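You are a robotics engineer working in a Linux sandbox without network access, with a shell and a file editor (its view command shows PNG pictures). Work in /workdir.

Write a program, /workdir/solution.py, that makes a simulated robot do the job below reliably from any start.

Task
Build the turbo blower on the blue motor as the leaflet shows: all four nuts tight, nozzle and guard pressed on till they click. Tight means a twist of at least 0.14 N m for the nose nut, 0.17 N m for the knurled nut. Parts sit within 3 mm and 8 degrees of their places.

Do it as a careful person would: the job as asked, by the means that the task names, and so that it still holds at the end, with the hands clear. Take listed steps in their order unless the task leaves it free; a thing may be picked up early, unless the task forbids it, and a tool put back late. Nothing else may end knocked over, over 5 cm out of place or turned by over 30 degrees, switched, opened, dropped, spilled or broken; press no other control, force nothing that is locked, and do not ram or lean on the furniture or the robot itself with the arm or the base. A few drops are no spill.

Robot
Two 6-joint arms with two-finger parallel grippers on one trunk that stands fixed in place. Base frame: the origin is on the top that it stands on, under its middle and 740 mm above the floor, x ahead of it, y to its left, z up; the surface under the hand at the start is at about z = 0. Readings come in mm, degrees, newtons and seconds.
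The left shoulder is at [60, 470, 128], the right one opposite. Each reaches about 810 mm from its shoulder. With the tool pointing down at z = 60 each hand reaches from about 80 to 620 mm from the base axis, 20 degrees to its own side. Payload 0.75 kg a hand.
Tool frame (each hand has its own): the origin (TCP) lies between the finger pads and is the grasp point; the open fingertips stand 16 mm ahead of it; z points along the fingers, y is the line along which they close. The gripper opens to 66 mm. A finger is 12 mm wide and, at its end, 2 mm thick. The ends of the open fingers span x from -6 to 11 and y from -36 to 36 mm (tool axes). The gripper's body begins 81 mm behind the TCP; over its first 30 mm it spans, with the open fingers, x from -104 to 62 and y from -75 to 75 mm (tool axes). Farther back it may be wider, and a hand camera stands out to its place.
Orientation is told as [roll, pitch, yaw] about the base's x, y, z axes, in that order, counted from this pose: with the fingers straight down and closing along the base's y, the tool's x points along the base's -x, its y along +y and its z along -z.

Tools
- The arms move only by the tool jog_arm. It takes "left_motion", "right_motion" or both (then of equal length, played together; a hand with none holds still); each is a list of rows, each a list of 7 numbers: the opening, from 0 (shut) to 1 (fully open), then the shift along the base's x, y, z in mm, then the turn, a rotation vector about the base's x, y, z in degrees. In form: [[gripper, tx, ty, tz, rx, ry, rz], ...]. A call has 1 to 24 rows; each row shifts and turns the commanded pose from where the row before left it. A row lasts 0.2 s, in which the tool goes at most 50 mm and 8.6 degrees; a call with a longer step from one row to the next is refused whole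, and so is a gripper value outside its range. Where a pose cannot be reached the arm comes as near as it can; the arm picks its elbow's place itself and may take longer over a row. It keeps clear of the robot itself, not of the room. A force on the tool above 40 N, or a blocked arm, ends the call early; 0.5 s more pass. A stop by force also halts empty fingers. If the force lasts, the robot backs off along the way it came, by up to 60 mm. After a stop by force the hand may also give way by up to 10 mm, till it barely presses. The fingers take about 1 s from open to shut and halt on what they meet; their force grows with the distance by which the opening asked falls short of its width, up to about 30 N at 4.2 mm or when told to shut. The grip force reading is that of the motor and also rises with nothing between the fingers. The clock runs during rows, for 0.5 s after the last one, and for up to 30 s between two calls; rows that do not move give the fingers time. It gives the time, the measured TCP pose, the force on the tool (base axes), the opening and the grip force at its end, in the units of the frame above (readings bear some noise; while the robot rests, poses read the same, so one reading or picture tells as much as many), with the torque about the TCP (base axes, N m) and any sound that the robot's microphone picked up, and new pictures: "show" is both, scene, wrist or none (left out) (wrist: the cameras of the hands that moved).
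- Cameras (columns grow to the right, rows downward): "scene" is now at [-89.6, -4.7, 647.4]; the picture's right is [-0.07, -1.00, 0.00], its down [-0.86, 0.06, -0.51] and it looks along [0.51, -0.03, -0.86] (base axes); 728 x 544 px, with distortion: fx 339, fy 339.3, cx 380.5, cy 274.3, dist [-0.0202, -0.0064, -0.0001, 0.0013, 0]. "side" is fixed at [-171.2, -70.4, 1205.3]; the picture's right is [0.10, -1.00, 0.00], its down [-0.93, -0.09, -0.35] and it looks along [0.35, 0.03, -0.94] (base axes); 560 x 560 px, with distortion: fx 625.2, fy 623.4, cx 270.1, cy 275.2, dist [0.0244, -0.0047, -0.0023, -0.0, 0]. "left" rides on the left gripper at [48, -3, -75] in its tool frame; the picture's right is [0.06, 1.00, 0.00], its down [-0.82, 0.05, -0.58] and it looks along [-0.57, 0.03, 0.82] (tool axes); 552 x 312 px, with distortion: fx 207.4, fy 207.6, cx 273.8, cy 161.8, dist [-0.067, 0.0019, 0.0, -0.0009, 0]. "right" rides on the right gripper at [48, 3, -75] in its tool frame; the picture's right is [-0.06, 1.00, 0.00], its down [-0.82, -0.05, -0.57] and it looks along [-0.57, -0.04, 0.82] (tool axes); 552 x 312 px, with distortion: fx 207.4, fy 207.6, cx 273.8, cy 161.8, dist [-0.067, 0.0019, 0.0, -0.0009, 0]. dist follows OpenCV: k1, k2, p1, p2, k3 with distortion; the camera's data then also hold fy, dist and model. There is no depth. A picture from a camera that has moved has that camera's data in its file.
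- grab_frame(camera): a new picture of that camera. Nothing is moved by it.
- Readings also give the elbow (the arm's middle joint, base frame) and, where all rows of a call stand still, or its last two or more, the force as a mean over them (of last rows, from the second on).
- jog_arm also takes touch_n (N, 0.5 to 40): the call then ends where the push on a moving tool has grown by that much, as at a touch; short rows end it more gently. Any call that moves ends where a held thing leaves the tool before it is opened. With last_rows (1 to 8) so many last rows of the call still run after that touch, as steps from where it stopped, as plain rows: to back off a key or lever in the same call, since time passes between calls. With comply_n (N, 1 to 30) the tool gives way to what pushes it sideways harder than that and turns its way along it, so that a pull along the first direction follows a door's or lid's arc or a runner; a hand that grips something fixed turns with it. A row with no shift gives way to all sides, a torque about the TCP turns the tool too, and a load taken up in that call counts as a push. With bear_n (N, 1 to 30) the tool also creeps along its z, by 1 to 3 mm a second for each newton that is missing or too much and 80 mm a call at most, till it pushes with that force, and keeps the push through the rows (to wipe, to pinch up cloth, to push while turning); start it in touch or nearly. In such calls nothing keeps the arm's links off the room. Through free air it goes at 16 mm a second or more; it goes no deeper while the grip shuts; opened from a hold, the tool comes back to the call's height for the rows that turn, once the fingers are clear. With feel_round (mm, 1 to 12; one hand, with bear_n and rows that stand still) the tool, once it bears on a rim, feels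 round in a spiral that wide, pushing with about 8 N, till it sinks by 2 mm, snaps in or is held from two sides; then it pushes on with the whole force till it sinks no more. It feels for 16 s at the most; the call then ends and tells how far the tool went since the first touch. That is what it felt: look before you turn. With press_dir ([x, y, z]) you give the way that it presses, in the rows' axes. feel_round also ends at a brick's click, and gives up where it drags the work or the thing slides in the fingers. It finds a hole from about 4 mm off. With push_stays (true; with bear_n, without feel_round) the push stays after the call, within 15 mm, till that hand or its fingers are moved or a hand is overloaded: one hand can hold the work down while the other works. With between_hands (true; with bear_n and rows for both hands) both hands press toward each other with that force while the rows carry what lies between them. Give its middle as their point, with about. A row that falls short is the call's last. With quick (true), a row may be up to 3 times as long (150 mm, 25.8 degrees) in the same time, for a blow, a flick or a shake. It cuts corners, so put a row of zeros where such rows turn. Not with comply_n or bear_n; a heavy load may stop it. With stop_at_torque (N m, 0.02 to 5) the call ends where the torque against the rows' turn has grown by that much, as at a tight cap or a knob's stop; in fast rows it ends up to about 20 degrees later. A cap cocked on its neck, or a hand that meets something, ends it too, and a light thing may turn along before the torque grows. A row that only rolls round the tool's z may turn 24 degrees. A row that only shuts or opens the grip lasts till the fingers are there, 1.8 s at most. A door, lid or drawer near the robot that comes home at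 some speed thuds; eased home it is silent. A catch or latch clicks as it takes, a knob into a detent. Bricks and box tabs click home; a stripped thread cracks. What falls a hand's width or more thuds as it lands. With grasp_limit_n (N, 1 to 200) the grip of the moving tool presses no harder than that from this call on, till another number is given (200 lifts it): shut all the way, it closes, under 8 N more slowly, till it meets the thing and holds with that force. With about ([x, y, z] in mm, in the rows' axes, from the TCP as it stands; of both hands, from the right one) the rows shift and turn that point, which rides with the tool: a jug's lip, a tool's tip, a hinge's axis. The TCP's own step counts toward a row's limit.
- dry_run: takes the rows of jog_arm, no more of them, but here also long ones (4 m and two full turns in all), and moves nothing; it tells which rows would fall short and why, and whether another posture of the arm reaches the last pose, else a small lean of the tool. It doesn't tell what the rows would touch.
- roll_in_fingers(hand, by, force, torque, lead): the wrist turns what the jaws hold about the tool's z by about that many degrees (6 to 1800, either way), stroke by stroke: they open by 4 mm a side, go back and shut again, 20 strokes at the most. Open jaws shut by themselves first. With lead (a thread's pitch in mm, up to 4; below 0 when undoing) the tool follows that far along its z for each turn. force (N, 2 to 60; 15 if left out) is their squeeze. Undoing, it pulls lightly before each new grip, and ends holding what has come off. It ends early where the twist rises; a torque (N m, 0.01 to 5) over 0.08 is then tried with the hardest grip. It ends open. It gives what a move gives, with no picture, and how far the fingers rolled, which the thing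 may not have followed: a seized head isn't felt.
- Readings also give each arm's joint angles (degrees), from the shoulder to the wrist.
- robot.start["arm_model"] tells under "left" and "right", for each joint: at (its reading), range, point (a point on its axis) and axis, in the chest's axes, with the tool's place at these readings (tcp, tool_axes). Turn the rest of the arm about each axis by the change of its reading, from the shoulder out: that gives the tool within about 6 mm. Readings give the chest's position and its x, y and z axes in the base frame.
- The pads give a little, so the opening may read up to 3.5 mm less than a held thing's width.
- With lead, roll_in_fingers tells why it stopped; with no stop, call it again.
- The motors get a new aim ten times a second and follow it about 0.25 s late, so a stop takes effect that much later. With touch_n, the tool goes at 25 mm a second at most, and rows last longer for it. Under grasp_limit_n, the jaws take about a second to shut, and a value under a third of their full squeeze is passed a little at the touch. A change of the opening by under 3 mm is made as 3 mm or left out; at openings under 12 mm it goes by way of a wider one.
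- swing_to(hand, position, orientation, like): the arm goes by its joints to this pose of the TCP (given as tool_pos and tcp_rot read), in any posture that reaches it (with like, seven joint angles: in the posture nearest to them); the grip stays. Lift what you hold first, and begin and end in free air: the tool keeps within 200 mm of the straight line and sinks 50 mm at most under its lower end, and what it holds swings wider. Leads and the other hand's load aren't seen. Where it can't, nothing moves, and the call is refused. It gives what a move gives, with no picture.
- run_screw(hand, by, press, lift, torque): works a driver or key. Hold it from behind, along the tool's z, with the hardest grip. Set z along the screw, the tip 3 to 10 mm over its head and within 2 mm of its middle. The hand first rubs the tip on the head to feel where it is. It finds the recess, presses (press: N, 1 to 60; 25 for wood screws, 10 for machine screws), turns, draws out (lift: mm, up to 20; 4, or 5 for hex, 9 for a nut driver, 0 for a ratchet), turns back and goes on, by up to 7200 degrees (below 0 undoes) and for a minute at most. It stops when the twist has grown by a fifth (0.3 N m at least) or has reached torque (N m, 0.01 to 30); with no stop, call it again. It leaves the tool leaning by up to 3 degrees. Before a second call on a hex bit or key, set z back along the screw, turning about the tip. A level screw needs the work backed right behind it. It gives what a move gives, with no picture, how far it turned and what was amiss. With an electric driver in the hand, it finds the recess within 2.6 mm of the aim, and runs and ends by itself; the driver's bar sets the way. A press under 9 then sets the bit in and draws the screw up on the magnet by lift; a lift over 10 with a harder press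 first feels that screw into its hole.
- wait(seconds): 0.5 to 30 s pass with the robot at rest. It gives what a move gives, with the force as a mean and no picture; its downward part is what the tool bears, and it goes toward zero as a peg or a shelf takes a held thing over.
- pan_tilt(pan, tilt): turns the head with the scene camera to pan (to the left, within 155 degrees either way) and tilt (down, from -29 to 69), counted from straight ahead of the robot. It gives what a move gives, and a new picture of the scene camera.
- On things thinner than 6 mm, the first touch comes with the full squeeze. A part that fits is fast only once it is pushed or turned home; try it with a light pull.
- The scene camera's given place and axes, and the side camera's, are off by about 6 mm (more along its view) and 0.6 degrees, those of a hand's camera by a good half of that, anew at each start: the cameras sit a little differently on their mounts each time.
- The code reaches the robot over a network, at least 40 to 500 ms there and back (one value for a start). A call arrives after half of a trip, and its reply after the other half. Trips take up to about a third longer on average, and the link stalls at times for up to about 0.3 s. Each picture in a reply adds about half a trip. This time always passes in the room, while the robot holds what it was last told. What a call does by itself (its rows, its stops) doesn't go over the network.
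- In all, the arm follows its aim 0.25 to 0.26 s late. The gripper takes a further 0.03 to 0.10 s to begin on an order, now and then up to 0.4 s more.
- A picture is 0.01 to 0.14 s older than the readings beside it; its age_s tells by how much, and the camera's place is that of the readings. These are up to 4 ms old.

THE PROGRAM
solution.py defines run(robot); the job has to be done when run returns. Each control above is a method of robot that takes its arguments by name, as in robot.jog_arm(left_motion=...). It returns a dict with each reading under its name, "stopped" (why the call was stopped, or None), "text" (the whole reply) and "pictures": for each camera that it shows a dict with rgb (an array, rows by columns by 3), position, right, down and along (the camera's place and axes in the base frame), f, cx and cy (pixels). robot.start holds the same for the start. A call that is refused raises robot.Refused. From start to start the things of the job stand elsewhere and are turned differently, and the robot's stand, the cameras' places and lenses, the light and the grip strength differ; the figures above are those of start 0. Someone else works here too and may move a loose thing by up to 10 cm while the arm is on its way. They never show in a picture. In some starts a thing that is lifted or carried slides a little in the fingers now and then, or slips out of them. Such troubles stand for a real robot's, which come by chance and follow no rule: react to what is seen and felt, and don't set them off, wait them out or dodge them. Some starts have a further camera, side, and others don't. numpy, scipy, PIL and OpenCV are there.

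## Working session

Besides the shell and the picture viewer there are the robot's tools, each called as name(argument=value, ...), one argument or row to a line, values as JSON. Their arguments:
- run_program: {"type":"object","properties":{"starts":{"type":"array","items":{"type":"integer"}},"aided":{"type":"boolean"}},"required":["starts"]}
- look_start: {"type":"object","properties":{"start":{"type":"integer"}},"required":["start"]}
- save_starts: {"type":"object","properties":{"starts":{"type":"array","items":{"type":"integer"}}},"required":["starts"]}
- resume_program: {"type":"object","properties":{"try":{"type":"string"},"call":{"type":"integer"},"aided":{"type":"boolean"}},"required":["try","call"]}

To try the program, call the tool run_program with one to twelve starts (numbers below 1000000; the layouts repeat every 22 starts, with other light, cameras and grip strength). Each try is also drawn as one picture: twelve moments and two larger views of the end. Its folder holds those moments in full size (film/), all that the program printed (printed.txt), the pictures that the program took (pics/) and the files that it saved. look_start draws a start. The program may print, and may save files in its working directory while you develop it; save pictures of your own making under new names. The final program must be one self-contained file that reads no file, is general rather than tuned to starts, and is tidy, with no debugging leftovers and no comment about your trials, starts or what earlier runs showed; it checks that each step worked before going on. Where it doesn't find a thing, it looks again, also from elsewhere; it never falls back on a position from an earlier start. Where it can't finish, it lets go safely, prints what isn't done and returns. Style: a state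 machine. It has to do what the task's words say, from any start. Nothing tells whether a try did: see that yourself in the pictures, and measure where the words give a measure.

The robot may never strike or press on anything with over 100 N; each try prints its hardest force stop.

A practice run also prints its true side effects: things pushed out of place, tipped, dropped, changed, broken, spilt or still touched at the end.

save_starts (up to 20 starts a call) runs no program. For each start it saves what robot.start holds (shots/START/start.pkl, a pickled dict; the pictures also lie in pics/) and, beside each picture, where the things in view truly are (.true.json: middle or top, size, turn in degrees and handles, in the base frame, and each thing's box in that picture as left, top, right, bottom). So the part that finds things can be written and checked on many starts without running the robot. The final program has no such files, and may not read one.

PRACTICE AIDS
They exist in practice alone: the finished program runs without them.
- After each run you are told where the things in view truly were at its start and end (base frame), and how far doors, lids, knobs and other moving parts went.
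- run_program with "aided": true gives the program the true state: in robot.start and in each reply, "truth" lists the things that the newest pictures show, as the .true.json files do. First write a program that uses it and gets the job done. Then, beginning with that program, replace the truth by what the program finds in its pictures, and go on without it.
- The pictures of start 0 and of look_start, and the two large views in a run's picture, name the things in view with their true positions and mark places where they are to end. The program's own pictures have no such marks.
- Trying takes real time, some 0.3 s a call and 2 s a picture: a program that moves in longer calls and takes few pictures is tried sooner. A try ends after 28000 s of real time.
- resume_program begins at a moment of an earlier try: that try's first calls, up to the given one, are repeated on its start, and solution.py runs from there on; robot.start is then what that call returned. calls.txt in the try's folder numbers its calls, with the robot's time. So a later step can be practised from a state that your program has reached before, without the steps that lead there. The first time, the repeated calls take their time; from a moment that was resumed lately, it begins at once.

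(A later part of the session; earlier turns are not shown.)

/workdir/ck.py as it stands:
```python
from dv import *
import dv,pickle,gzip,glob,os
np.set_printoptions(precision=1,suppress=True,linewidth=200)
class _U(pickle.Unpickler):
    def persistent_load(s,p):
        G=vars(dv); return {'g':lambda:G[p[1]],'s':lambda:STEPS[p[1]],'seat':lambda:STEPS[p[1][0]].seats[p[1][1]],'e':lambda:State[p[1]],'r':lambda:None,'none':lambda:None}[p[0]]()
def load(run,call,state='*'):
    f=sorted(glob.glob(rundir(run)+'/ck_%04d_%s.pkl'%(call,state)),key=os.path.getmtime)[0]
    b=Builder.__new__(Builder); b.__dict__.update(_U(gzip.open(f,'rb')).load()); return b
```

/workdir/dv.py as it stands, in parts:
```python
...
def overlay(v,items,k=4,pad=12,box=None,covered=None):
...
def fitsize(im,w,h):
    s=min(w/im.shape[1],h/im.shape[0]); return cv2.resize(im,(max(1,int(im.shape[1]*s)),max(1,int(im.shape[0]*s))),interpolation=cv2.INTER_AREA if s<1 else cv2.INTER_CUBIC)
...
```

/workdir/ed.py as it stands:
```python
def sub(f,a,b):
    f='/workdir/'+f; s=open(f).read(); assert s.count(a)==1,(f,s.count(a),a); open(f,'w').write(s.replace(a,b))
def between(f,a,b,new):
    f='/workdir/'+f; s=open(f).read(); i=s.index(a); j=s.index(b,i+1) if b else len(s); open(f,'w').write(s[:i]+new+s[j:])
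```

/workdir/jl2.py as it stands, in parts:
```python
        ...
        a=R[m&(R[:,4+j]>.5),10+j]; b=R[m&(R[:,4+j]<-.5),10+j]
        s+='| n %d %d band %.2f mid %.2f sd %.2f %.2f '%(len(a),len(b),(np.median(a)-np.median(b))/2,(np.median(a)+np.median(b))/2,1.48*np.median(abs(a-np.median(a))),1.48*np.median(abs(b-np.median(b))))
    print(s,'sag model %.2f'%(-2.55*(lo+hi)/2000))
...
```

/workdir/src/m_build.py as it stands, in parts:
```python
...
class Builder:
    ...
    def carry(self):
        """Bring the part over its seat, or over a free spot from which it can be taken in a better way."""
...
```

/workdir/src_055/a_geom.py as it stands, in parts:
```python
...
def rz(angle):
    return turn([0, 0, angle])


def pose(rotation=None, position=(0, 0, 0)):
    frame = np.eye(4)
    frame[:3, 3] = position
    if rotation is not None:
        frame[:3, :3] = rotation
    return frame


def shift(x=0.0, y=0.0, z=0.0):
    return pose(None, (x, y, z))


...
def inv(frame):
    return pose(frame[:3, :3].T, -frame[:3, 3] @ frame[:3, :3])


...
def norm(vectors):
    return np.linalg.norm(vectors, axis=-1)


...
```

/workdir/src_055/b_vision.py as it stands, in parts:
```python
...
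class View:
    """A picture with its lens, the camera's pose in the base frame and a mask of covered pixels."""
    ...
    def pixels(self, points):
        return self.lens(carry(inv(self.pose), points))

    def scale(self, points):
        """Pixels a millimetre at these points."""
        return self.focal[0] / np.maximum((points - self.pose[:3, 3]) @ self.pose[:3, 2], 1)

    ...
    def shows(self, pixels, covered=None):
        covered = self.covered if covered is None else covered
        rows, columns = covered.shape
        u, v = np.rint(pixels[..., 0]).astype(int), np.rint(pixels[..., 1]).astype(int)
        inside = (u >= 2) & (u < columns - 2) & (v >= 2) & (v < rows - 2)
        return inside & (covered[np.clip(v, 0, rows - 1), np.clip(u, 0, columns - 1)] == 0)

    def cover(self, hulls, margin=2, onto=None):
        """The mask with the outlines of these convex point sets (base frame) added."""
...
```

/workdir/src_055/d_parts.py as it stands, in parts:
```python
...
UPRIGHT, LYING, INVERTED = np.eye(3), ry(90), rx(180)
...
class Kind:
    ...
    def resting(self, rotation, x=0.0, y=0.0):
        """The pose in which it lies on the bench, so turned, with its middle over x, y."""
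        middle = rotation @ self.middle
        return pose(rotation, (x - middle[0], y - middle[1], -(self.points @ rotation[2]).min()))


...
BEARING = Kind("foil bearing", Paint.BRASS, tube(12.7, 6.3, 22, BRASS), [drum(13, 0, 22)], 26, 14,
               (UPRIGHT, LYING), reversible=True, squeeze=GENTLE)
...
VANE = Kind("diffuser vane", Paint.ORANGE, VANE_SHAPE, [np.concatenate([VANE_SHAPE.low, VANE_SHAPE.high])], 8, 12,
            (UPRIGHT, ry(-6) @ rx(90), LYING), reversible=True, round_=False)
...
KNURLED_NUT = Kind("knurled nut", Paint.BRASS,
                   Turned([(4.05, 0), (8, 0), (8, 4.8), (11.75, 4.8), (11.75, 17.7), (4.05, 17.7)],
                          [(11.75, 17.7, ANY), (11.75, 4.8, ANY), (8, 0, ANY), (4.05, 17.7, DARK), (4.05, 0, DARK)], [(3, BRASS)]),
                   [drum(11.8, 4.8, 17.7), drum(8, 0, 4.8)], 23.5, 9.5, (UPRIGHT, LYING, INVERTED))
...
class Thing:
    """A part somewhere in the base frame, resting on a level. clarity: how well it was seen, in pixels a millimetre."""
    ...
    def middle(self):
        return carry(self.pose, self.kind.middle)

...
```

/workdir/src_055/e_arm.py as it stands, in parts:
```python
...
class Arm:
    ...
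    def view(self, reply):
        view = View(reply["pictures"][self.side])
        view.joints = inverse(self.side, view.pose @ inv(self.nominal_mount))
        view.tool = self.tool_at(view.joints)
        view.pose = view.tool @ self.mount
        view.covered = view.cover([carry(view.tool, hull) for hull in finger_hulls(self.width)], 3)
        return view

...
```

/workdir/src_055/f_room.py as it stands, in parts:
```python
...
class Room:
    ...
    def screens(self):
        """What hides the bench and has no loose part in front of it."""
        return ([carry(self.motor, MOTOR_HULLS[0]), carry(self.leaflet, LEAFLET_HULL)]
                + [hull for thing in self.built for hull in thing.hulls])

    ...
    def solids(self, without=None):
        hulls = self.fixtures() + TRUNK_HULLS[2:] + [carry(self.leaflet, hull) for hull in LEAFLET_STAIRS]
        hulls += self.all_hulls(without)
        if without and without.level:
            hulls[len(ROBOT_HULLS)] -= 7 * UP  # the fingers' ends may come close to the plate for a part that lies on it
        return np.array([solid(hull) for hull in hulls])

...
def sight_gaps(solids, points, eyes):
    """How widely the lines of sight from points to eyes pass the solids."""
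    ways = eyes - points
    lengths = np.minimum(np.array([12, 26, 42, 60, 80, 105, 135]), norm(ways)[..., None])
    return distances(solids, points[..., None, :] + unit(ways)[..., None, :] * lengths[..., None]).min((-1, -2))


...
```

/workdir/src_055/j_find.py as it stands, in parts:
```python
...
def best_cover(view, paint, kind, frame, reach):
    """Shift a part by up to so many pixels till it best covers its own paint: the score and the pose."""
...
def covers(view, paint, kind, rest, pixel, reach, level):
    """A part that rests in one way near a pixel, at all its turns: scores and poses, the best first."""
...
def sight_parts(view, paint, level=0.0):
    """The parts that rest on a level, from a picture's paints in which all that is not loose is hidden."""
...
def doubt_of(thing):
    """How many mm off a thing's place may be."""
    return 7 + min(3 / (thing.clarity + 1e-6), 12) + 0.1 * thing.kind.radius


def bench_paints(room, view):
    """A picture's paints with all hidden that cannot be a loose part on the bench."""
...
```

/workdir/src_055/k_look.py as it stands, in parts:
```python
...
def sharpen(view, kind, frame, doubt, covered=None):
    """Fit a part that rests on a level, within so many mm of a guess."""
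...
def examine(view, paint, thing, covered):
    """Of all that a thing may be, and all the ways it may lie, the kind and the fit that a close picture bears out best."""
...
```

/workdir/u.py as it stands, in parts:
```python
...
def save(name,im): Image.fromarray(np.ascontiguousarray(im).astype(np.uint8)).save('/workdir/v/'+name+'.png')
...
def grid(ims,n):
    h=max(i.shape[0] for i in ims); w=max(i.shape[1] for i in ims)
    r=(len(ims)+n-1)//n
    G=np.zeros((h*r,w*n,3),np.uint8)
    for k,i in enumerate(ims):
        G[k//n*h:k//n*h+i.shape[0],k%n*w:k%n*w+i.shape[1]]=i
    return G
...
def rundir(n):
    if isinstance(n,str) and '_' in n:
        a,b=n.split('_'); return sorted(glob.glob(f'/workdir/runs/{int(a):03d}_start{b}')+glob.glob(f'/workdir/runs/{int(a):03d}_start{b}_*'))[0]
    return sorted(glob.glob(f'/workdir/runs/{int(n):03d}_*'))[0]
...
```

```bash
cd /workdir; tail -60 runs/055_start109/calls.txt | awk '{printf "%s:%s:%s ", $1,$2,$4}'; echo; ls runs/055_start109/pics/*.png | tail -62 | xargs -n1 basename | tr '\n' ' '; cat runs/055_start109/pics/$(ls runs/055_start109/pics | grep right.json | tail -1) | head -c 700; echo; sed -n 1,45p src/b_vision.py
```

```text
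607:1667.3:jog_arm 608:1667.8:grab_frame 609:1673.1:jog_arm 610:1680.0:jog_arm 611:1681.4:jog_arm 612:1688.2:jog_arm 613:1693.5:jog_arm 614:1700.7:jog_arm 615:1704.0:jog_arm 616:1708.7:jog_arm 617:1713.6:jog_arm 618:1720.3:jog_arm 619:1724.7:jog_arm 620:1731.7:jog_arm 621:1733.7:jog_arm 622:1737.8:jog_arm 623:1743.0:jog_arm 624:1747.4:jog_arm 625:1752.2:jog_arm 626:1758.4:jog_arm 627:1763.6:jog_arm 628:1767.6:jog_arm 629:1772.9:jog_arm 630:1777.2:jog_arm 631:1782.9:jog_arm 632:1786.3:jog_arm 633:1787.1:grab_frame 634:1791.4:jog_arm 635:1791.8:grab_frame 636:1797.2:jog_arm 637:1804.1:jog_arm 638:1805.4:jog_arm 639:1812.3:jog_arm 640:1817.7:jog_arm 641:1819.2:grab_frame 642:1825.5:jog_arm 643:1826.2:grab_frame 644:1831.6:jog_arm 645:1838.5:jog_arm 646:1839.9:jog_arm 647:1847.0:jog_arm 648:1852.4:jog_arm 649:1859.8:jog_arm 650:1863.2:jog_arm 651:1867.8:jog_arm 652:1872.7:jog_arm 653:1879.2:jog_arm 654:1883.5:jog_arm 655:1890.3:jog_arm 656:1891.5:jog_arm 657:1897.7:jog_arm 658:1901.9:jog_arm 659:1908.1:jog_arm 660:1911.2:jog_arm 661:1918.2:jog_arm 662:1924.4:jog_arm 663:1931.5:jog_arm 664:1938.7:jog_arm 665:1942.5:jog_arm 666:1946.6:jog_arm 
544_right.png 545_right.png 552_left.png 553_left.png 560_left.png 562_left.png 570_left.png 571_left.png 627_left.png 628_scene.png 631_scene.png 632_left.png 634_left.png 636_right.png 638_left.png 640_right.png 642_left.png 643_left.png 644_left.png 645_left.png 647_right.png 650_left.png 652_right.png 653_right.png 655_left.png 656_scene.png 658_scene.png 659_left.png 661_left.png 663_right.png 665_left.png 667_right.png 669_left.png 671_left.png 672_left.png 673_left.png 675_right.png 676_right.png 679_left.png 681_right.png 683_left.png 684_scene.png 686_scene.png 687_left.png 689_left.png 691_right.png 692_scene.png 694_scene.png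 695_left.png 697_left.png 699_right.png 701_left.png 703_right.png 705_left.png 707_left.png 708_left.png 709_left.png 711_right.png 712_right.png 713_right.png 715_right.png 717_left.png {"position": [117.8, -286.5, 170.1], "right": [-0.7249, -0.6861, 0.0604], "down": [-0.4628, 0.5501, 0.6951], "along": [-0.5101, 0.476, -0.7164], "f": 207.4, "cx": 273.8, "cy": 161.8, "fy": 207.6, "dist": [-0.067, 0.0019, 0.0, -0.0009, 0], "model": "radial", "age_s": 0.099}


# ---------------------------------------------------------------- pictures and edge fitting

BRIGHT, DARK, ORANGE, BRASS, GREY, ANY = range(6)  # what is higher inside an edge than outside
CUE_STEP = np.array([0.10, 0.10, 0.025, 0.018, 0.012, 0.0])  # the least step of each cue that counts


def cues(colour):
    r, g, b = colour[..., 0], colour[..., 1], colour[..., 2]
    total = r + g + b + 0.12
    light = np.log(np.maximum(total, 0.05))
    return np.stack([light, -light, (r - g) / total, (0.5 * (r + g) - b) / total, (r - g) / total, 0 * r], -1)


def sample(image, pixels):
    flat = np.clip(pixels.reshape(-1, 2), -9, 9999).astype(np.float32)
    count = len(flat)
    flat = np.concatenate([flat, np.zeros((-count % 256 or 256, 2), np.float32)]).reshape(-1, 256, 2)
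    values = cv2.remap(image, flat, None, cv2.INTER_CUBIC, borderMode=cv2.BORDER_REPLICATE)
    return values.reshape(-1, *image.shape[2:])[:count].reshape(*pixels.shape[:-1], *image.shape[2:])


class Paint(enum.IntEnum):
    BENCH, HIDDEN, SILVER, BLACK, RED, ORANGE, BRASS, YELLOW = range(8)


def paints(colour):
    """Each pixel's paint, told by how its hue and brightness differ from those of the green bench."""
    colour = cv2.GaussianBlur(colour, (0, 0), 0.6)
    r, g, b = np.moveaxis(colour, -1, 0)
    green = (g > 1.12 * r) & (g > 1.02 * b) & (g > 0.2)
    bench = np.median(colour[green], 0) if green.sum() > 400 else np.array([0.47, 0.61, 0.53])
    r, light, b = np.moveaxis(np.log((colour + 0.03) / (bench + 0.03)), -1, 0)
    strength, hue = np.hypot(r - light, b - light), np.degrees(np.arctan2(b - light, r - light))
    bright = light > 0.25
    even = cv2.morphologyEx(light, cv2.MORPH_GRADIENT, np.ones((9, 9))) < 0.2
    rules = {Paint.RED: (strength > 0.45) & (hue > -8) & (hue < 14),
             Paint.ORANGE: (strength > 0.42) & (hue < 0) & (hue > np.where(light < -0.6, -54, -36)) & ~bright,
             Paint.YELLOW: (strength > 0.65) & (hue < -55) & (hue > -110) & (light > -0.5),
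             Paint.BRASS: (strength > np.where(bright, 0.2, 0.26)) & (hue < np.where(bright, -8, -24)) & (hue > -110),
             Paint.BENCH: (strength < np.select([(hue < -24) | (hue > 100), even], [0.27, 0.22], 0.15)) & (light > -0.85),
             Paint.SILVER: light > -0.2}
    return np.select(list(rules.values()), list(rules), Paint.BLACK).astype(np.uint8)
```

```bash
cd /workdir && cat > off.py <<'E'
"""offline views of a FINAL run, with the calibration of a logged run of the same start"""
from ck import *
import json
from PIL import Image
def picture(run,name):
    f=rundir(run)+'/pics/'+name; p=json.load(open(f[:-4]+'.json')); p['rgb']=np.array(Image.open(f).convert('RGB')); p['file']=f; return p
def view_of(b,run,name):
    p=picture(run,name); side=name[4:-4]
    if side=='scene':
        v=View(p); v.pose=shift(*b.head_error)@v.pose; v.covered=v.cover([h for a in b.arms for h in a.hulls]); return v
    arm=[a for a in b.arms if a.side==side][0]; arm.width=66
    return arm.view({'pictures':{side:p}})
def names(run,lo,hi=9999):
    return [n for n in sorted(os.listdir(rundir(run)+'/pics')) if n.endswith('png') and lo<=int(n[:3])<=hi and 'side' not in n]
E
cat > t109.py <<'E'
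from off import *
b=load('56_109',int(sys.argv[1]),'NEXT'); print([(t.kind.name,t.middle.round(),round(t.clarity,1)) for t in b.room.loose])
P=np.array([189,-16,9.]); ims=[]
for n in names('55_109',0):
    v=view_of(b,'55_109',n); px=v.pixels(P)
    if not v.shows(px) or v.scale(P)<1.15: continue
    if sight_gaps(b.room.solids()[:0] if 0 else b.room.solids(),P+(0,0,12),v.pose[:3,3])<0 and 0: continue
    th=Thing(KNURLED_NUT,shift(189,-16,0)); th.clarity=1
    paint=bench_paints(b.room,v)
    kind,fit=examine(v,paint,th,v.cover(b.room.screens()))
    S=[t for t in sight_parts(v,paint) if norm(t.middle-P)<25]
    print(n,'scale %.1f'%v.scale(P),kind.name,'%.2f %.2f'%(fit.share,fit.seen),fit.pose[:3,2],[(t.kind.name,round(t.clarity,1)) for t in S])
    im=fitsize(overlay(v,[(kind.shape,fit.pose)],5,14),250,250); cv2.putText(im,n[:5]+' %.2f'%fit.share,(0,14),0,.5,(255,255,255)); ims.append(im)
save('a',grid(ims[-20:],5))
E
grep -n "^#.*NEXT knurled" runs/056_start109/trace.txt; sed -i '1a import sys' t109.py; python t109.py $(grep "^#.*NEXT knurled" runs/056_start109/trace.txt | head -1 | sed 's/#\([0-9]*\).*/\1/')
```

```text
576:#414 NEXT knurled nut left 5 cpu 100
671:#497 NEXT knurled nut left 4 cpu 104
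772:#578 NEXT knurled nut left 3 cpu 109
786:#595 NEXT knurled nut left 3 cpu 119
[('guard', array([ 197., -340.,   12.]), np.float64(0.7)), ('nozzle', array([ 321., -420.,   18.]), np.float64(0.5)), ('foil bearing', array([187., -14.,  11.]), np.float64(1.3)), ('knurled nut', array([ 356., -339.,    9.]), np.float64(0.7)), ('knurled nut', array([ 447., -286.,    9.]), np.float64(0.8)), ('diffuser vane', array([ 655., -590.,   12.]), np.float64(0.3))]
179_left.png scale 1.2 knurled nut 0.93 1.00 [0. 0. 1.] [('knurled nut', np.float64(1.1))]
192_left.png scale 1.4 knurled nut 0.88 0.69 [0. 0. 1.] [('knurled nut', np.float64(1.0))]
448_right.png scale 1.3 knurled nut 0.92 1.00 [ 0. -0.  1.] [('foil bearing', np.float64(1.3))]
455_right.png scale 1.5 foil bearing 0.25 0.77 [ 0.1  1.  -0. ] []
545_right.png scale 1.3 foil bearing 0.06 1.00 [ 0.9 -0.3 -0. ] []
```

```bash
cd /workdir && tail -110 runs/055_start110/calls.txt | awk '{printf "%s:%d:%s ", $1,$2,substr($4,1,1)}'; echo; ls runs/055_start110/pics/*.png | tail -n +32 | xargs -n1 basename | sed 's/.png//' | tr '\n' ' '; grep -n "^#.*NEXT foil" runs/056_start110/trace.txt
cat > t110.py <<'E'
from off import *
import sys
b=load('56_110',int(sys.argv[1]),'NEXT')
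P=np.array([219,115,13.]); ims=[]
for n in names('55_110',86):
    v=view_of(b,'55_110',n); px=v.pixels(P)
    if not v.shows(px): continue
    th=Thing(BEARING,BEARING.resting(LYING,219,115)); th.clarity=1
    paint=bench_paints(b.room,v)
    kind,fit=examine(v,paint,th,v.cover(b.room.screens()))
    S=[t for t in sight_parts(v,paint) if norm(t.middle-P)<45]
    print(n,'scale %.1f'%v.scale(P),kind.name,'%.2f %.2f'%(fit.share,fit.seen),fit.pose[:3,2],[(t.kind.name.split()[-1],t.middle.round().tolist(),round(float(t.clarity),1)) for t in S])
    im=fitsize(overlay(v,[(kind.shape,fit.pose)],5,int(25*v.scale(P))),250,250); cv2.putText(im,n[:5]+' %.2f'%fit.share,(0,14),0,.5,(255,255,255)); ims.append(im)
save('a',grid(ims[:20],5))
E
python t110.py $(grep "^#.*NEXT foil" runs/056_start110/trace.txt | head -1 | sed 's/#\([0-9]*\).*/\1/')
```

```text
55:217:j 56:220:j 57:221:j 58:222:j 59:224:j 60:225:j 61:227:j 62:228:j 63:230:j 64:235:j 65:236:s 66:237:j 67:239:j 68:241:j 69:241:g 70:247:j 71:252:j 72:253:g 73:258:j 74:260:g 75:266:j 76:266:g 77:272:j 78:277:j 79:282:j 80:286:j 81:290:j 82:294:j 83:298:j 84:304:j 85:308:j 86:312:j 87:317:j 88:320:j 89:326:j 90:330:j 91:337:j 92:340:j 93:344:j 94:350:j 95:355:j 96:358:j 97:364:j 98:369:j 99:371:s 100:372:g 101:377:j 102:377:g 103:383:j 104:389:j 105:393:j 106:400:j 107:405:j 108:412:j 109:415:j 110:420:j 111:425:j 112:428:j 113:432:j 114:436:j 115:442:j 116:447:j 117:452:j 118:454:g 119:461:j 120:463:j 121:466:j 122:467:g 123:473:j 124:473:g 125:479:j 126:484:j 127:488:j 128:493:j 129:499:j 130:501:g 131:508:j 132:514:j 133:517:j 134:525:j 135:528:j 136:535:j 137:536:j 138:541:j 139:542:g 140:548:j 141:548:g 142:554:j 143:558:j 144:564:j 145:567:j 146:572:j 147:577:j 148:583:j 149:587:j 150:591:j 151:595:j 152:600:j 153:604:j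 154:610:j 155:617:j 156:621:j 157:628:j 158:632:j 159:637:j 160:642:j 161:648:j 162:652:j 163:653:s 164:657:j 
062_left 063_left 068_scene 070_right 072_scene 074_left 076_left 077_left 079_left 086_left 093_scene 095_right 096_scene 097_right 098_scene 100_scene 101_left 102_left 103_left 106_right 108_left 111_right 112_right 115_left 117_left 121_right 122_right 125_left 126_left 127_left 129_scene 131_scene 132_left 133_left 134_left 137_right 139_left 140_left 143_right 145_left 146_left 148_right 150_scene 152_right 153_right 154_scene 156_scene 157_left 158_left 159_left 160_left 161_left 163_scene 166_right 171_left 172_left 173_scene 175_scene 176_left 177_left 179_right 181_left 184_right 186_left 188_right 189_right 190_right 192_right 194_left 195_left 196_left 198_right 34:#36 NEXT foil bearing left 18 cpu 33
093_scene.png scale 0.5 knurled nut 0.63 1.00 [-0. -0. -1.] [('vane', [188.0, 114.0, 3.0], 0.5), ('nut', [220.0, 118.0, 9.0], 0.3)]
096_scene.png scale 0.5 knurled nut 0.73 1.00 [0. 0. 1.] [('vane', [188.0, 114.0, 3.0], 0.5), ('nut', [218.0, 117.0, 9.0], 0.3)]
098_scene.png scale 0.5 knurled nut 0.70 1.00 [0. 0. 1.] [('vane', [189.0, 114.0, 3.0], 0.5), ('nut', [219.0, 117.0, 9.0], 0.3)]
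100_scene.png scale 0.5 knurled nut 0.63 1.00 [-0. -0. -1.] [('vane', [189.0, 115.0, 3.0], 0.5), ('nut', [218.0, 117.0, 9.0], 0.3)]
101_left.png scale 0.8 foil bearing 0.42 1.00 [ 1.   0.2 -0. ] [('vane', [187.0, 114.0, 3.0], 0.8), ('bearing', [216.0, 117.0, 11.0], 0.7)]
117_left.png scale 1.0 foil bearing 0.42 1.00 [-0.  0.  1.] [('vane', [187.0, 115.0, 3.0], 0.9), ('bearing', [216.0, 117.0, 11.0], 0.9)]
129_scene.png scale 0.5 knurled nut 0.65 1.00 [-0. -0. -1.] [('vane', [189.0, 114.0, 3.0], 0.5), ('nut', [219.0, 117.0, 9.0], 0.3)]
131_scene.png scale 0.5 knurled nut 0.65 1.00 [-0. -0. -1.] [('vane', [189.0, 114.0, 3.0], 0.5), ('nut', [219.0, 117.0, 9.0], 0.3)]
132_left.png scale 1.2 foil bearing 0.67 1.00 [-0.3  1.   0. ] [('vane', [186.0, 113.0, 3.0], 1.1), ('nut', [217.0, 116.0, 9.0], 0.6)]
137_right.png scale 0.5 foil bearing 0.00 0.00 [ 1.  -0.2  0. ] []
145_left.png scale 0.8 knurled nut 0.51 1.00 [-0.  0. -1.] [('vane', [186.0, 116.0, 3.0], 0.8), ('bearing', [217.0, 117.0, 11.0], 0.6)]
148_right.png scale 0.7 knurled nut 0.87 0.49 [ 0.1 -1.   0. ] [('nut', [211.0, 125.0, 9.0], 0.2)]
150_scene.png scale 0.5 knurled nut 0.65 1.00 [-0. -0. -1.] [('vane', [189.0, 114.0, 3.0], 0.5), ('nut', [219.0, 117.0, 9.0], 0.3)]
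152_right.png scale 1.0 foil bearing 0.43 1.00 [-0. -0.  1.] [('vane', [186.0, 112.0, 3.0], 1.1), ('bearing', [216.0, 116.0, 11.0], 0.9)]
153_right.png scale 1.1 foil bearing 0.44 1.00 [-0. -0.  1.] [('bearing', [215.0, 116.0, 11.0], 1.1), ('vane', [198.0, 111.0, 12.0], 0.2)]
154_scene.png scale 0.5 knurled nut 0.65 1.00 [-0. -0. -1.] [('vane', [188.0, 115.0, 3.0], 0.5), ('nut', [219.0, 117.0, 9.0], 0.3)]
156_scene.png scale 0.5 knurled nut 0.67 1.00 [-0. -0. -1.] [('vane', [189.0, 115.0, 3.0], 0.5), ('nut', [219.0, 117.0, 9.0], 0.3)]
157_left.png scale 0.8 foil bearing 0.36 1.00 [1.  0.1 0. ] [('vane', [186.0, 115.0, 3.0], 0.9), ('bearing', [216.0, 118.0, 11.0], 0.7)]
160_left.png scale 0.8 foil bearing 0.81 1.00 [-0.3  1.  -0. ] [('bearing', [217.0, 115.0, 11.0], 0.8), ('vane', [187.0, 114.0, 3.0], 0.7)]
161_left.png scale 0.4 foil bearing 0.81 0.51 [-0.  0.  1.] [('bearing', [222.0, 94.0, 11.0], 0.2)]
163_scene.png scale 0.5 knurled nut 0.67 1.00 [-0. -0. -1.] [('vane', [189.0, 114.0, 3.0], 0.5), ('nut', [219.0, 117.0, 9.0], 0.3)]
166_right.png scale 1.3 foil bearing 0.67 1.00 [-0.3  1.   0. ] [('vane', [186.0, 113.0, 3.0], 1.2), ('bearing', [216.0, 116.0, 13.0], 1.1)]
171_left.png scale 1.5 foil bearing 0.54 1.00 [-0.3  1.   0. ] [('bearing', [217.0, 118.0, 13.0], 1.4), ('vane', [186.0, 114.0, 3.0], 0.9)]
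172_left.png scale 1.9 knurled nut 0.49 1.00 [-1.  -0.2  0. ] [('vane', [187.0, 114.0, 3.0], 1.6), ('bearing', [216.0, 117.0, 13.0], 1.3)]
173_scene.png scale 0.5 knurled nut 0.72 1.00 [0. 0. 1.] [('vane', [188.0, 114.0, 3.0], 0.5), ('nut', [220.0, 118.0, 9.0], 0.3)]
175_scene.png scale 0.5 knurled nut 0.75 1.00 [0. 0. 1.] [('vane', [188.0, 114.0, 3.0], 0.5), ('nut', [218.0, 117.0, 9.0], 0.3)]
176_left.png scale 1.1 knurled nut 0.53 0.58 [-0.  0. -1.] [('nut', [219.0, 117.0, 9.0], 0.5)]
177_left.png scale 1.0 foil bearing 0.42 1.00 [1.  0.3 0. ] [('vane', [186.0, 114.0, 3.0], 1.0), ('nut', [217.0, 115.0, 9.0], 0.8)]
179_right.png scale 0.8 foil bearing 0.00 0.00 [ 1.  -0.2  0. ] []
189_right.png scale 1.0 knurled nut 0.43 1.00 [ 0. -0. -1.] [('bearing', [181.0, 109.0, 11.0], 1.0), ('nut', [217.0, 116.0, 9.0], 0.8)]
190_right.png scale 0.5 knurled nut 0.62 0.74 [ 0.  0. -1.] [('nut', [214.0, 122.0, 9.0], 0.2)]
192_right.png scale 0.4 foil bearing 0.00 0.00 [ 1.  -0.2  0. ] []
194_left.png scale 0.4 knurled nut 0.65 1.00 [ 0. -0. -1.] [('nut', [216.0, 106.0, 9.0], 0.4), ('sleeve', [189.0, 123.0, 8.0], 0.4)]
196_left.png scale 0.8 foil bearing 0.62 1.00 [ 1.   0.1 -0. ] [('vane', [186.0, 115.0, 3.0], 0.8), ('nut', [217.0, 117.0, 9.0], 0.6)]
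```

View /workdir/v/a.png

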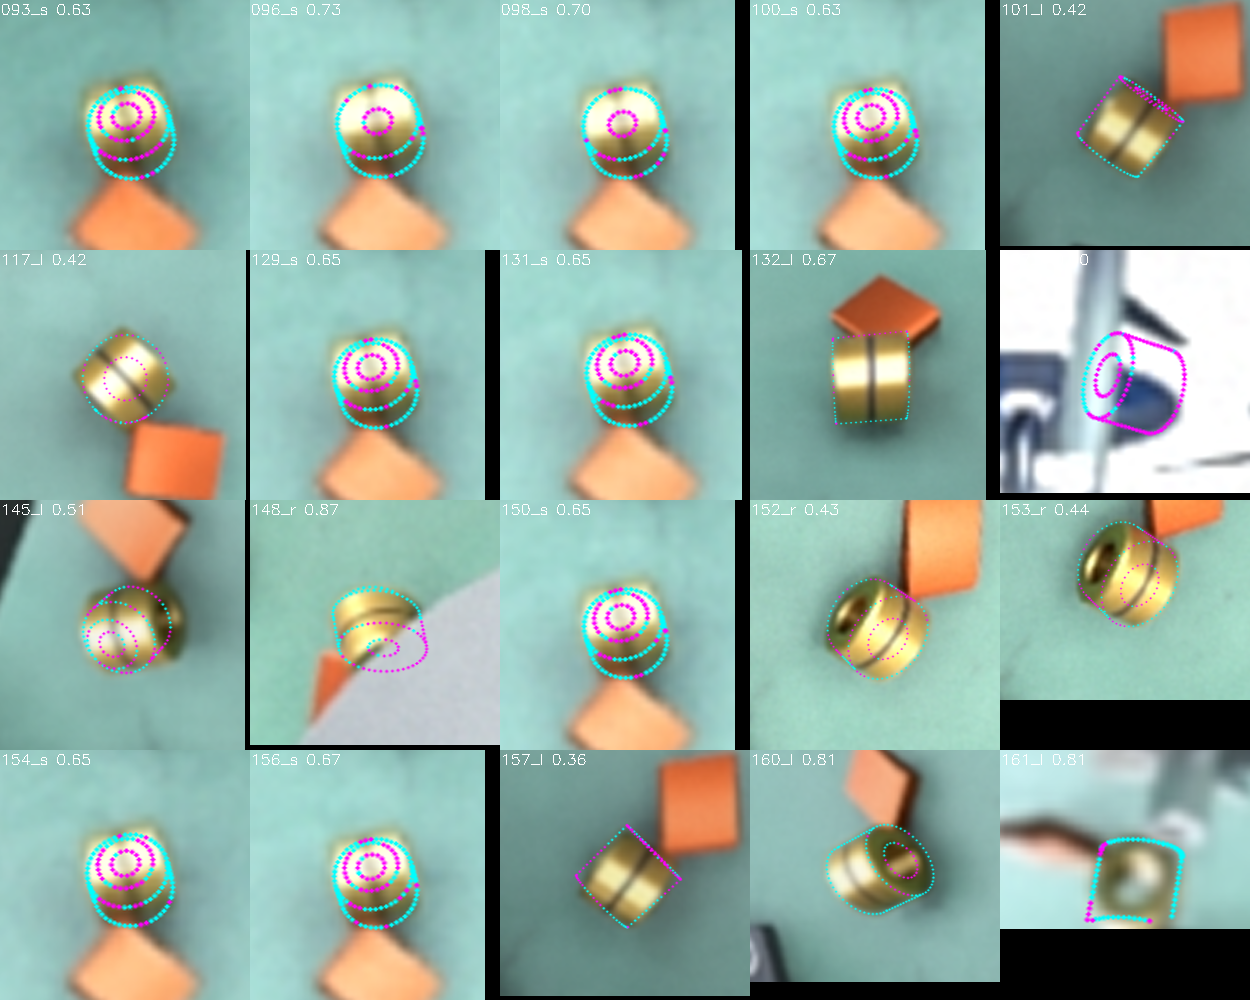

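```bash
cd /workdir && python - <<'E'
from ed import *
between('src/k_look.py','def examine(','    if kind is KNURLED_NUT and abs','''def examine(view, paint, thing, kinds, covered):
    """Of the kinds that a thing may be, and all the ways it may lie, the kind and the fit that a close picture bears out best."""
    pixel, reach = view.pixels(thing.middle), int(doubt_of(thing) * view.scale(thing.middle))
    guesses, turned = [], []
    if thing.kind in kinds:
        score, frame = best_cover(view, paint, thing.kind, thing.pose, reach)
        guesses.append((score * (1 if thing.kind is VANE else 1.08), frame, thing.kind))
    for kind, rest in [(kind, rest) for kind in kinds for rest in kind.rests]:
        score, frame = covers(view, paint, kind, rest, pixel, reach, thing.level)[0]
        guesses.append((score * (0.85 if kind is VANE and rest is LYING else 1), frame, kind))
        middle = shift(*carry(frame, kind.middle))
        if kind is VANE and rest is not LYING:
            guesses.append((*best_cover(view, paint, kind, middle @ pose(rz(180)) @ inv(middle) @ frame, 6), kind))
        elif kind.round and rest is LYING:  # its outline says little about the way that it points
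            turned += [(middle @ pose(rz(yaw)) @ inv(middle) @ frame, kind) for yaw in range(30, 180 * (2 - kind.reversible), 30)]
    most = max(score for score, _, _ in guesses)
    judged = lambda score, frame, kind: (score / most if most > 9 else 0, kind, sharpen(view, kind, frame, 3, covered))
    fits = [judged(*guess) for guess in guesses]
    if max(fit.share for _, _, fit in fits) < 0.8:
        fits += [judged(*best_cover(view, paint, kind, frame, 6), kind) for frame, kind in turned]
    _, kind, fit = max(fits, key=lambda entry: entry[0] + entry[2].share)
''')
E
grep -n -A6 "^def examine" src/k_look.py | head -3; sed -n '/_, kind, fit = max/,+6p' src/k_look.py; sed -i 's/examine(v,paint,th,v.cover/examine(v,paint,th,(BEARING,KNURLED_NUT),v.cover/; s/if not v.shows(px): continue/if not v.shows(px) or v.scale(P)<.75: continue/' t110.py; time python t110.py 36 | cut -c1-75; sed -n 25,100p devtail.py | cut -c1-220
```

```text
42:def examine(view, paint, thing, kinds, covered):
43-    """Of the kinds that a thing may be, and all the ways it may lie, the kind and the fit that a close picture bears out best."""
44-    pixel, reach = view.pixels(thing.middle), int(doubt_of(thing) * view.scale(thing.middle))
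    _, kind, fit = max(fits, key=lambda entry: entry[0] + entry[2].share)
    if kind is KNURLED_NUT and abs(fit.pose[2, 2]) > 0.9:
        upright, inverted = sorted((fit, sharpen(view, kind, fit.pose @ kind.flip, 2, covered)), key=lambda fit: -fit.pose[2, 2])
        fit = inverted if inverted.share + 1.5 * mottling(view, upright.pose) > upright.share + 0.02 else upright
    return kind, fit


101_left.png scale 0.8 foil bearing 0.70 1.00 [ 0.2 -1.  -0. ] [('vane', [1
117_left.png scale 1.0 foil bearing 0.65 1.00 [-0.3  1.  -0. ] [('vane', [1
132_left.png scale 1.2 knurled nut 0.67 1.00 [ 0.3 -1.   0. ] [('vane', [18
145_left.png scale 0.8 foil bearing 0.58 1.00 [ 0.2 -1.   0. ] [('vane', [1
152_right.png scale 1.0 foil bearing 0.69 1.00 [-0.3  1.   0. ] [('vane', [
153_right.png scale 1.1 foil bearing 0.64 1.00 [-0.3  0.9  0. ] [('bearing'
157_left.png scale 0.8 foil bearing 0.66 1.00 [ 0.3 -1.  -0. ] [('vane', [1
160_left.png scale 0.8 foil bearing 0.81 1.00 [-0.3  1.  -0. ] [('bearing',
166_right.png scale 1.3 foil bearing 0.67 1.00 [-0.3  1.   0. ] [('vane', [
171_left.png scale 1.5 foil bearing 0.54 1.00 [-0.3  1.   0. ] [('bearing',
172_left.png scale 1.9 knurled nut 0.49 1.00 [-1.  -0.2  0. ] [('vane', [18
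176_left.png scale 1.1 knurled nut 0.72 0.49 [-0.2  1.  -0. ] [('nut', [219
177_left.png scale 1.0 foil bearing 0.42 1.00 [1.  0.3 0. ] [('vane', [186.
179_right.png scale 0.8 foil bearing 0.00 0.00 [ 1.  -0.2  0. ] []
189_right.png scale 1.0 knurled nut 0.65 1.00 [ 0.3 -1.  -0. ] [('bearing',
196_left.png scale 0.8 foil bearing 0.62 1.00 [ 1.   0.1 -0. ] [('vane', [1
    import gzip
    with gzip.open(f,'rb') as h: u=_U(h); u.robot=b.robot; b.__dict__.update(u.load())
LOG=None
_view_init=View.__init__
def _vi(s,p): _view_init(s,p); s.pic={k:v for k,v in p.items() if k!='rgb'}
View.__init__=_vi
def _true(kind,at,gate=60):
    T=[x for x in LOG.truth if TRUE_NAMES.get(x['name']) is kind and norm(np.array(x['centre'][:2])-at[:2])<gate]
    if not T: return ''
    x=min(T,key=lambda x:norm(np.array(x['centre'])-at)); return 'TRUE c%s z%s yaw %.0f tilt %.0f'%(np.array(x['centre']),np.array(x['foot_top_z']),x['yaw'],x['tilt'])
_depth=[0]
def _logged_fit(name):
    f=_G[name]
    def g(view,*a,**k):
        _depth[0]+=1
        try: r=f(view,*a,**k)
        finally: _depth[0]-=1
        if _depth[0] or not LOG: return r
        if name=='examine': kind,fit=r; ref=a[1].pose
        else: kind,fit=a[0],r; ref=view.tool@a[1] if name=='in_hand' else a[1]
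        LOG.note('fit',fn=name,kind=kind.name,pic=view.pic,cam=view.pose,tool=getattr(view,'tool',None),pose=fit.pose,share=fit.share,count=fit.count,ref=ref,covered=np.packbits(view.covered),truth=LOG.truth,both=[(x.pos
        both=getattr(fit,'both',None); mid=carry(fit.pose,kind.middle)
        print('   %s %s share %.2f n %d seen %.2f'%(name,kind.name,fit.share,fit.count,fit.seen),untwist(inv(ref)@fit.pose),'near %.2f far %.2f %s'%(both[0].share,both[1].share,untwist(inv(ref)@both[1].pose)) if both els
        return r
    _G[name]=g
for _n in ('sharpen','in_hand','examine','on_motor'): _logged_fit(_n)
_stock=take_stock
def take_stock(room,view,level=0.0):
    before=list(room.loose); r=_stock(room,view,level); sh=lambda t:'%s%s%s'%(t.kind.name.split()[-1],'' if t.pose[2,2]>0.9 else '~',t.middle[:2].round().astype(int))
    d=['+'+sh(t) for t in room.loose if t not in before]+['-'+sh(t) for t in before if t not in room.loose]
    if d: print('   stock',view.pic.get('file'),*d)
    return r
_send=Arm.send
def _s(arm,rows,look=False,**o):
    try: return _send(arm,rows,look,**o)
    finally:
        b=BUILDER; extra=''
        if b.hold is not None and b.arm is arm and b.choice is not None and b.choice.part is not None and b.state.name not in('GRASP',): extra='rel %s'%untwist(inv(b.choice.part)@arm.tool@b.hold)
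        elif b.state.name=='GRASP': extra='rel %s'%untwist(inv(b.choice.tool)@arm.tool)
        elif b.state.name=='PRESS': extra='tips %s tilt %.0f'%(carry(inv(b.choice.part)@arm.tool,(3.5,0,16)),tilt_of(arm.tool))
        elif b.state.name=='TIGHTEN': extra='tips %s tw %.2f rolled %.0f'%(carry(inv(b.choice.part)@arm.tool,(1,0,14)),arm.twist,arm.rolled)
        else: extra='at %s'%arm.tool[:3,3].round()
        r=arm.reply
        print('     #%d %s rows %d w %.1f gf %.0f F %s %s %s %s'%(LOG.n,arm.side[0],len(rows),arm.width,r[arm.side+'_grip_force'],np.round(r[arm.side+'_contact_force']),extra,o or '',(r['stopped'] or '').replace('; the c
Arm.send=_s
def run(robot):
    global LOG,BUILDER
    import sys
    out=sys.stdout; sys.stdout=open('trace.txt','w',buffering=1)
    LOG=robot=Logged(robot); b=BUILDER=Dev.__new__(Dev); troubles=[]
    if CFG.get('ckpt'):
        b.robot=robot; load_state(b,CFG['ckpt']); robot.n=CFG['call']
        for a in b.arms: a.read(robot.start)
        b.__dict__.setdefault("dropped",False); b.__dict__.setdefault("report",[])
    else: b.__init__(robot)
    try:
        while b.state is not State.DONE:
            dump_state(b,'ck_%04d_%s.pkl'%(robot.n,b.state.name))
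            print('#%d %s %s left %d cpu %.0f'%(robot.n,b.state.name,b.step.kind.name if b.steps else '',len(b.steps),time.process_time()))
            if b.stop(): break
            n=b.setbacks; b.state=b.one() if hasattr(b,'one') else b.advance()
            if b.setbacks>n: print('!!',b.trouble); troubles.append('#%d %s'%(robot.n,b.trouble[:40]))
    except Exception:
        traceback.print_exc(file=sys.stdout); traceback.print_exc(limit=-2,file=out)
    sys.stdout=out; print('end',b.state.name,'left',len(b.steps),'built',len(b.room.built),'calls',robot.n,troubles[:5],len(troubles))
real	0m22.234s
user	0m21.927s
sys	0m0.344s
```

```bash
cd /workdir && cat > t110b.py <<'E'
from off import *
b=load('56_110',36,'NEXT'); ims=[]
for n in ['132_left.png','153_right.png','166_right.png','171_left.png','172_left.png','177_left.png','189_right.png','196_left.png']:
    v=view_of(b,'55_110',n)
    best=max((sharpen(v,BEARING,BEARING.resting(rz(y)@LYING,217,116),3,v.covered) for y in (100,106,112)),key=lambda f:f.share)
    im=fitsize(overlay(v,[(BEARING.shape,best.pose)],8,8),320,320); cv2.putText(im,n[:5]+' %.2f'%best.share,(0,14),0,.5,(255,255,255)); ims.append(im)
save('a',grid(ims,4))
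E
python t110b.py; grep -n -A48 "^class Turned" src/c_shapes.py
```

```text
5:class Turned:
6-    """A solid of revolution about z. profile: its closed section as (radius, height), counter-clockwise.
7-    rims: (radius, height, cue) of its sharp circles. flanks: (index in the profile, cue) of its outline's sides."""
8-
9-    def __init__(self, profile, rims, flanks=(), step=1.6):
10-        self.profile = np.array(profile, float)
11-        self.flanks, self.step = flanks, step
12-        self.rims = Edges.join([Edges.circle(r, z, cue, step) for r, z, cue, *_ in rims])
13-        self.rim_outline_only = np.concatenate(
14-            [np.full(len(Edges.circle(r, z, cue, step).points), bool(only)) for r, z, cue, *only in rims])
15-
16-    def hides(self, points, eye):
17-        """Which points (in the shape's frame) the solid hides from the eye."""
18-        way = eye - points
19-        (r0, z0), (r1, z1) = self.profile.T, np.roll(self.profile, -1, 0).T
20-        dr, dz = r1 - r0, np.where(np.abs(z1 - z0) < 1e-3, 1e-3, z1 - z0)
21-        base = r0 + (points[:, 2:] - z0) * dr / dz
22-        gain = way[:, 2:] * dr / dz
23-        a = (way[:, :2] ** 2).sum(1)[:, None] - gain ** 2
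24-        b = (points[:, :2] * way[:, :2]).sum(1)[:, None] - base * gain
25-        c = (points[:, :2] ** 2).sum(1)[:, None] - base ** 2
26-        square = b * b - a * c
27-        root = np.sqrt(np.maximum(square, 0))
28-        hidden = np.zeros(len(points), bool)
29-        for sign in (-1, 1):
30-            t = (sign * root - b) / np.where(np.abs(a) < 1e-9, 1e-9, a)
31-            share = (points[:, 2:] + t * way[:, 2:] - z0) / dz
32-            hidden |= ((square > 0) & (t * norm(way)[:, None] > 0.7) & (t < 1) & (share >= 0) & (share <= 1)).any(1)
33-        return hidden
34-
35-    def edges(self, eye):
36-        rims = self.rims
37-        behind = rims.points + 0.4 * rims.out + 60 * unit(rims.points - eye)
38-        heights = rims.points[:, 2]
39-        down_the_bore = (norm(rims.points[:, :2]) < 6.8) & ((eye[2] - heights) * (heights - self.profile[:, 1].mean()) < 0)
40-        parts = [rims[~(self.rim_outline_only & self.hides(behind, eye) | down_the_bore)]]
41-        for index, cue in self.flanks:
42-            (r0, z0), (r1, z1) = self.profile[index], self.profile[index + 1]
43-            cosine = (r0 + (eye[2] - z0) * (r1 - r0) / (z1 - z0)) / max(norm(eye[:2]), 1e-6)
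44-            if abs(cosine) < 0.9:
45-                for out in spokes(bearing_of(eye) + np.degrees(np.arccos(cosine)) * np.array([-1, 1])):
46-                    parts.append(Edges.line(r0 * out + z0 * UP, r1 * out + z1 * UP, out, cue, self.step))
47-        edges = Edges.join(parts)
48-        return edges[~self.hides(edges.points + 0.15 * edges.out * (edges.cue != DARK)[:, None], eye)]
49-
50-
51-class Prism:
52-    """A convex outline (counter-clockwise) drawn up along z from 0, or from a height under which it is out of sight.
53-    A face that is seen almost edge-on counts as hidden."""
```

View /workdir/v/a.png

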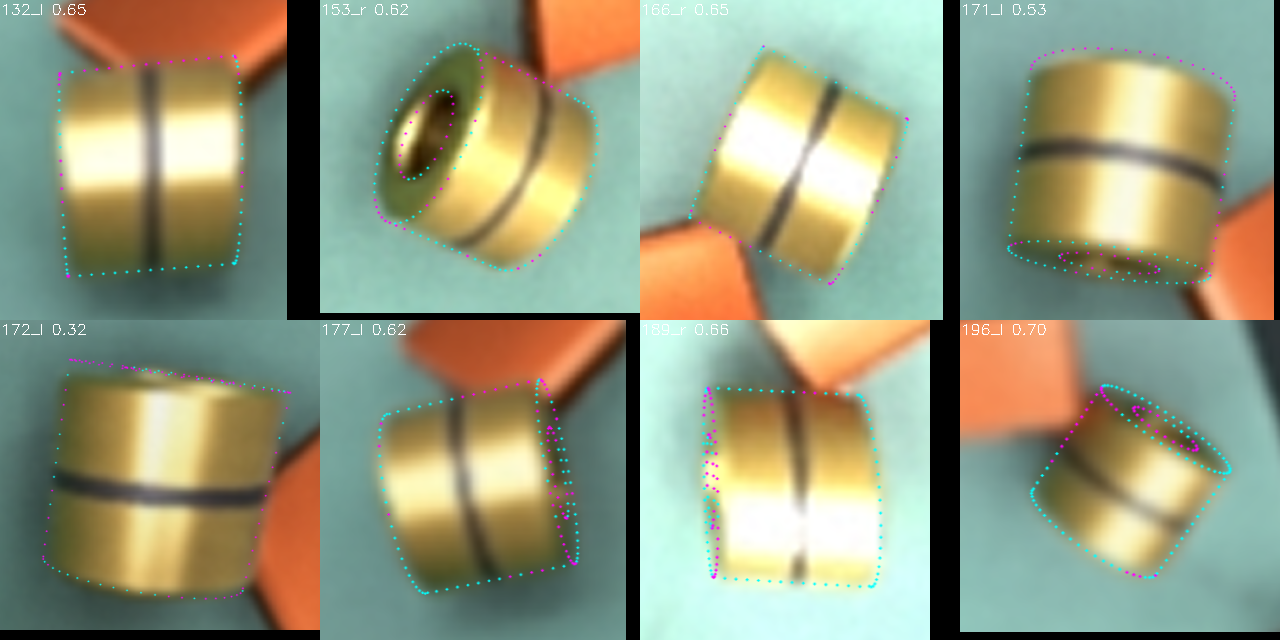

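```bash
cd /workdir && grep -n -A42 "^class Edges" src/b_vision.py | cut -c1-160; grep -n -A14 "^class Seated" src/c_shapes.py
```

```text
106:class Edges:
107-    """Points on a thing's visible edges, with the way along each edge, the way out of it and its cue."""
108-
109-    def __init__(self, points, along, out, cue):
110-        self.points = np.reshape(points, (-1, 3))
111-        self.along = np.broadcast_to(along, self.points.shape)
112-        self.out = np.broadcast_to(out, self.points.shape)
113-        self.cue = np.broadcast_to(cue, len(self.points)).astype(int)
114-
115-    def __getitem__(self, keep):
116-        return Edges(self.points[keep], self.along[keep], self.out[keep], self.cue[keep])
117-
118-    def moved(self, frame):
119-        return Edges(carry(frame, self.points), self.along @ frame[:3, :3].T, self.out @ frame[:3, :3].T, self.cue)
120-
121-    @staticmethod
122-    def join(parts):
123-        return Edges(*(np.concatenate([getattr(p, name) for p in parts]) for name in ("points", "along", "out", "cue")))
124-
125-    @staticmethod
126-    def circle(radius, height, cue, step=2.0):
127-        out = spokes(np.linspace(0, 360, int(np.clip(2 * np.pi * radius / step, 14, 110)), endpoint=False))
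128-        return Edges(radius * out + height * UP, np.cross(UP, out), out, cue)
129-
130-    @staticmethod
131-    def line(a, b, out, cue, step=2.0):
132-        a, b = np.asarray(a, float), np.asarray(b, float)
133-        count = max(1, int(round(norm(b - a) / step)) - 1)
134-        return Edges(a + np.outer(np.arange(1, count + 1) / (count + 1), b - a), unit(b - a), out, cue)
135-
136-    def in_picture(self, view, to_camera):
137-        """Pixels of the points and the unit normals there, pointing out."""
138-        at = view.lens(carry(to_camera, self.points))
139-        along = unit(view.lens(carry(to_camera, self.points + 0.1 * self.along)) - at)
140-        normal = np.stack([along[:, 1], -along[:, 0]], -1)
141-        outward = view.lens(carry(to_camera, self.points + 0.1 * self.out)) - at
142-        return at, normal * np.where((outward * normal).sum(1) < 0, -1, 1)[:, None]
143-
144-
145-def find_steps(view, at, normal, cue, reach):
146-    """Along each normal, the offset of the best colour step that has the right cue, and whether there is one."""
147-    offsets = np.arange(-reach - 1.5, reach + 1.51, 0.5)
148-    colours = sample(view.colour, at[:, None] + normal[:, None] * offsets[:, None])
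86:class Seated:
87-    """A shape on the grey motor: its own greyness does not tell, its bore is filled, and it shows only above a height."""
88-
89-    def __init__(self, shape, lowest):
90-        self.shape, self.lowest = shape, lowest
91-
92-    def edges(self, eye):
93-        edges = self.shape.edges(eye)
94-        edges = edges[(edges.points[:, 2] >= self.lowest) & (norm(edges.points[:, :2]) > 6.5)]
95-        return Edges(edges.points, edges.along, edges.out, np.where(edges.cue == GREY, ANY, edges.cue))
96-
97-
98-class Group:
99-    """Several shapes at their poses; the turned ones hide the others."""
100-
```

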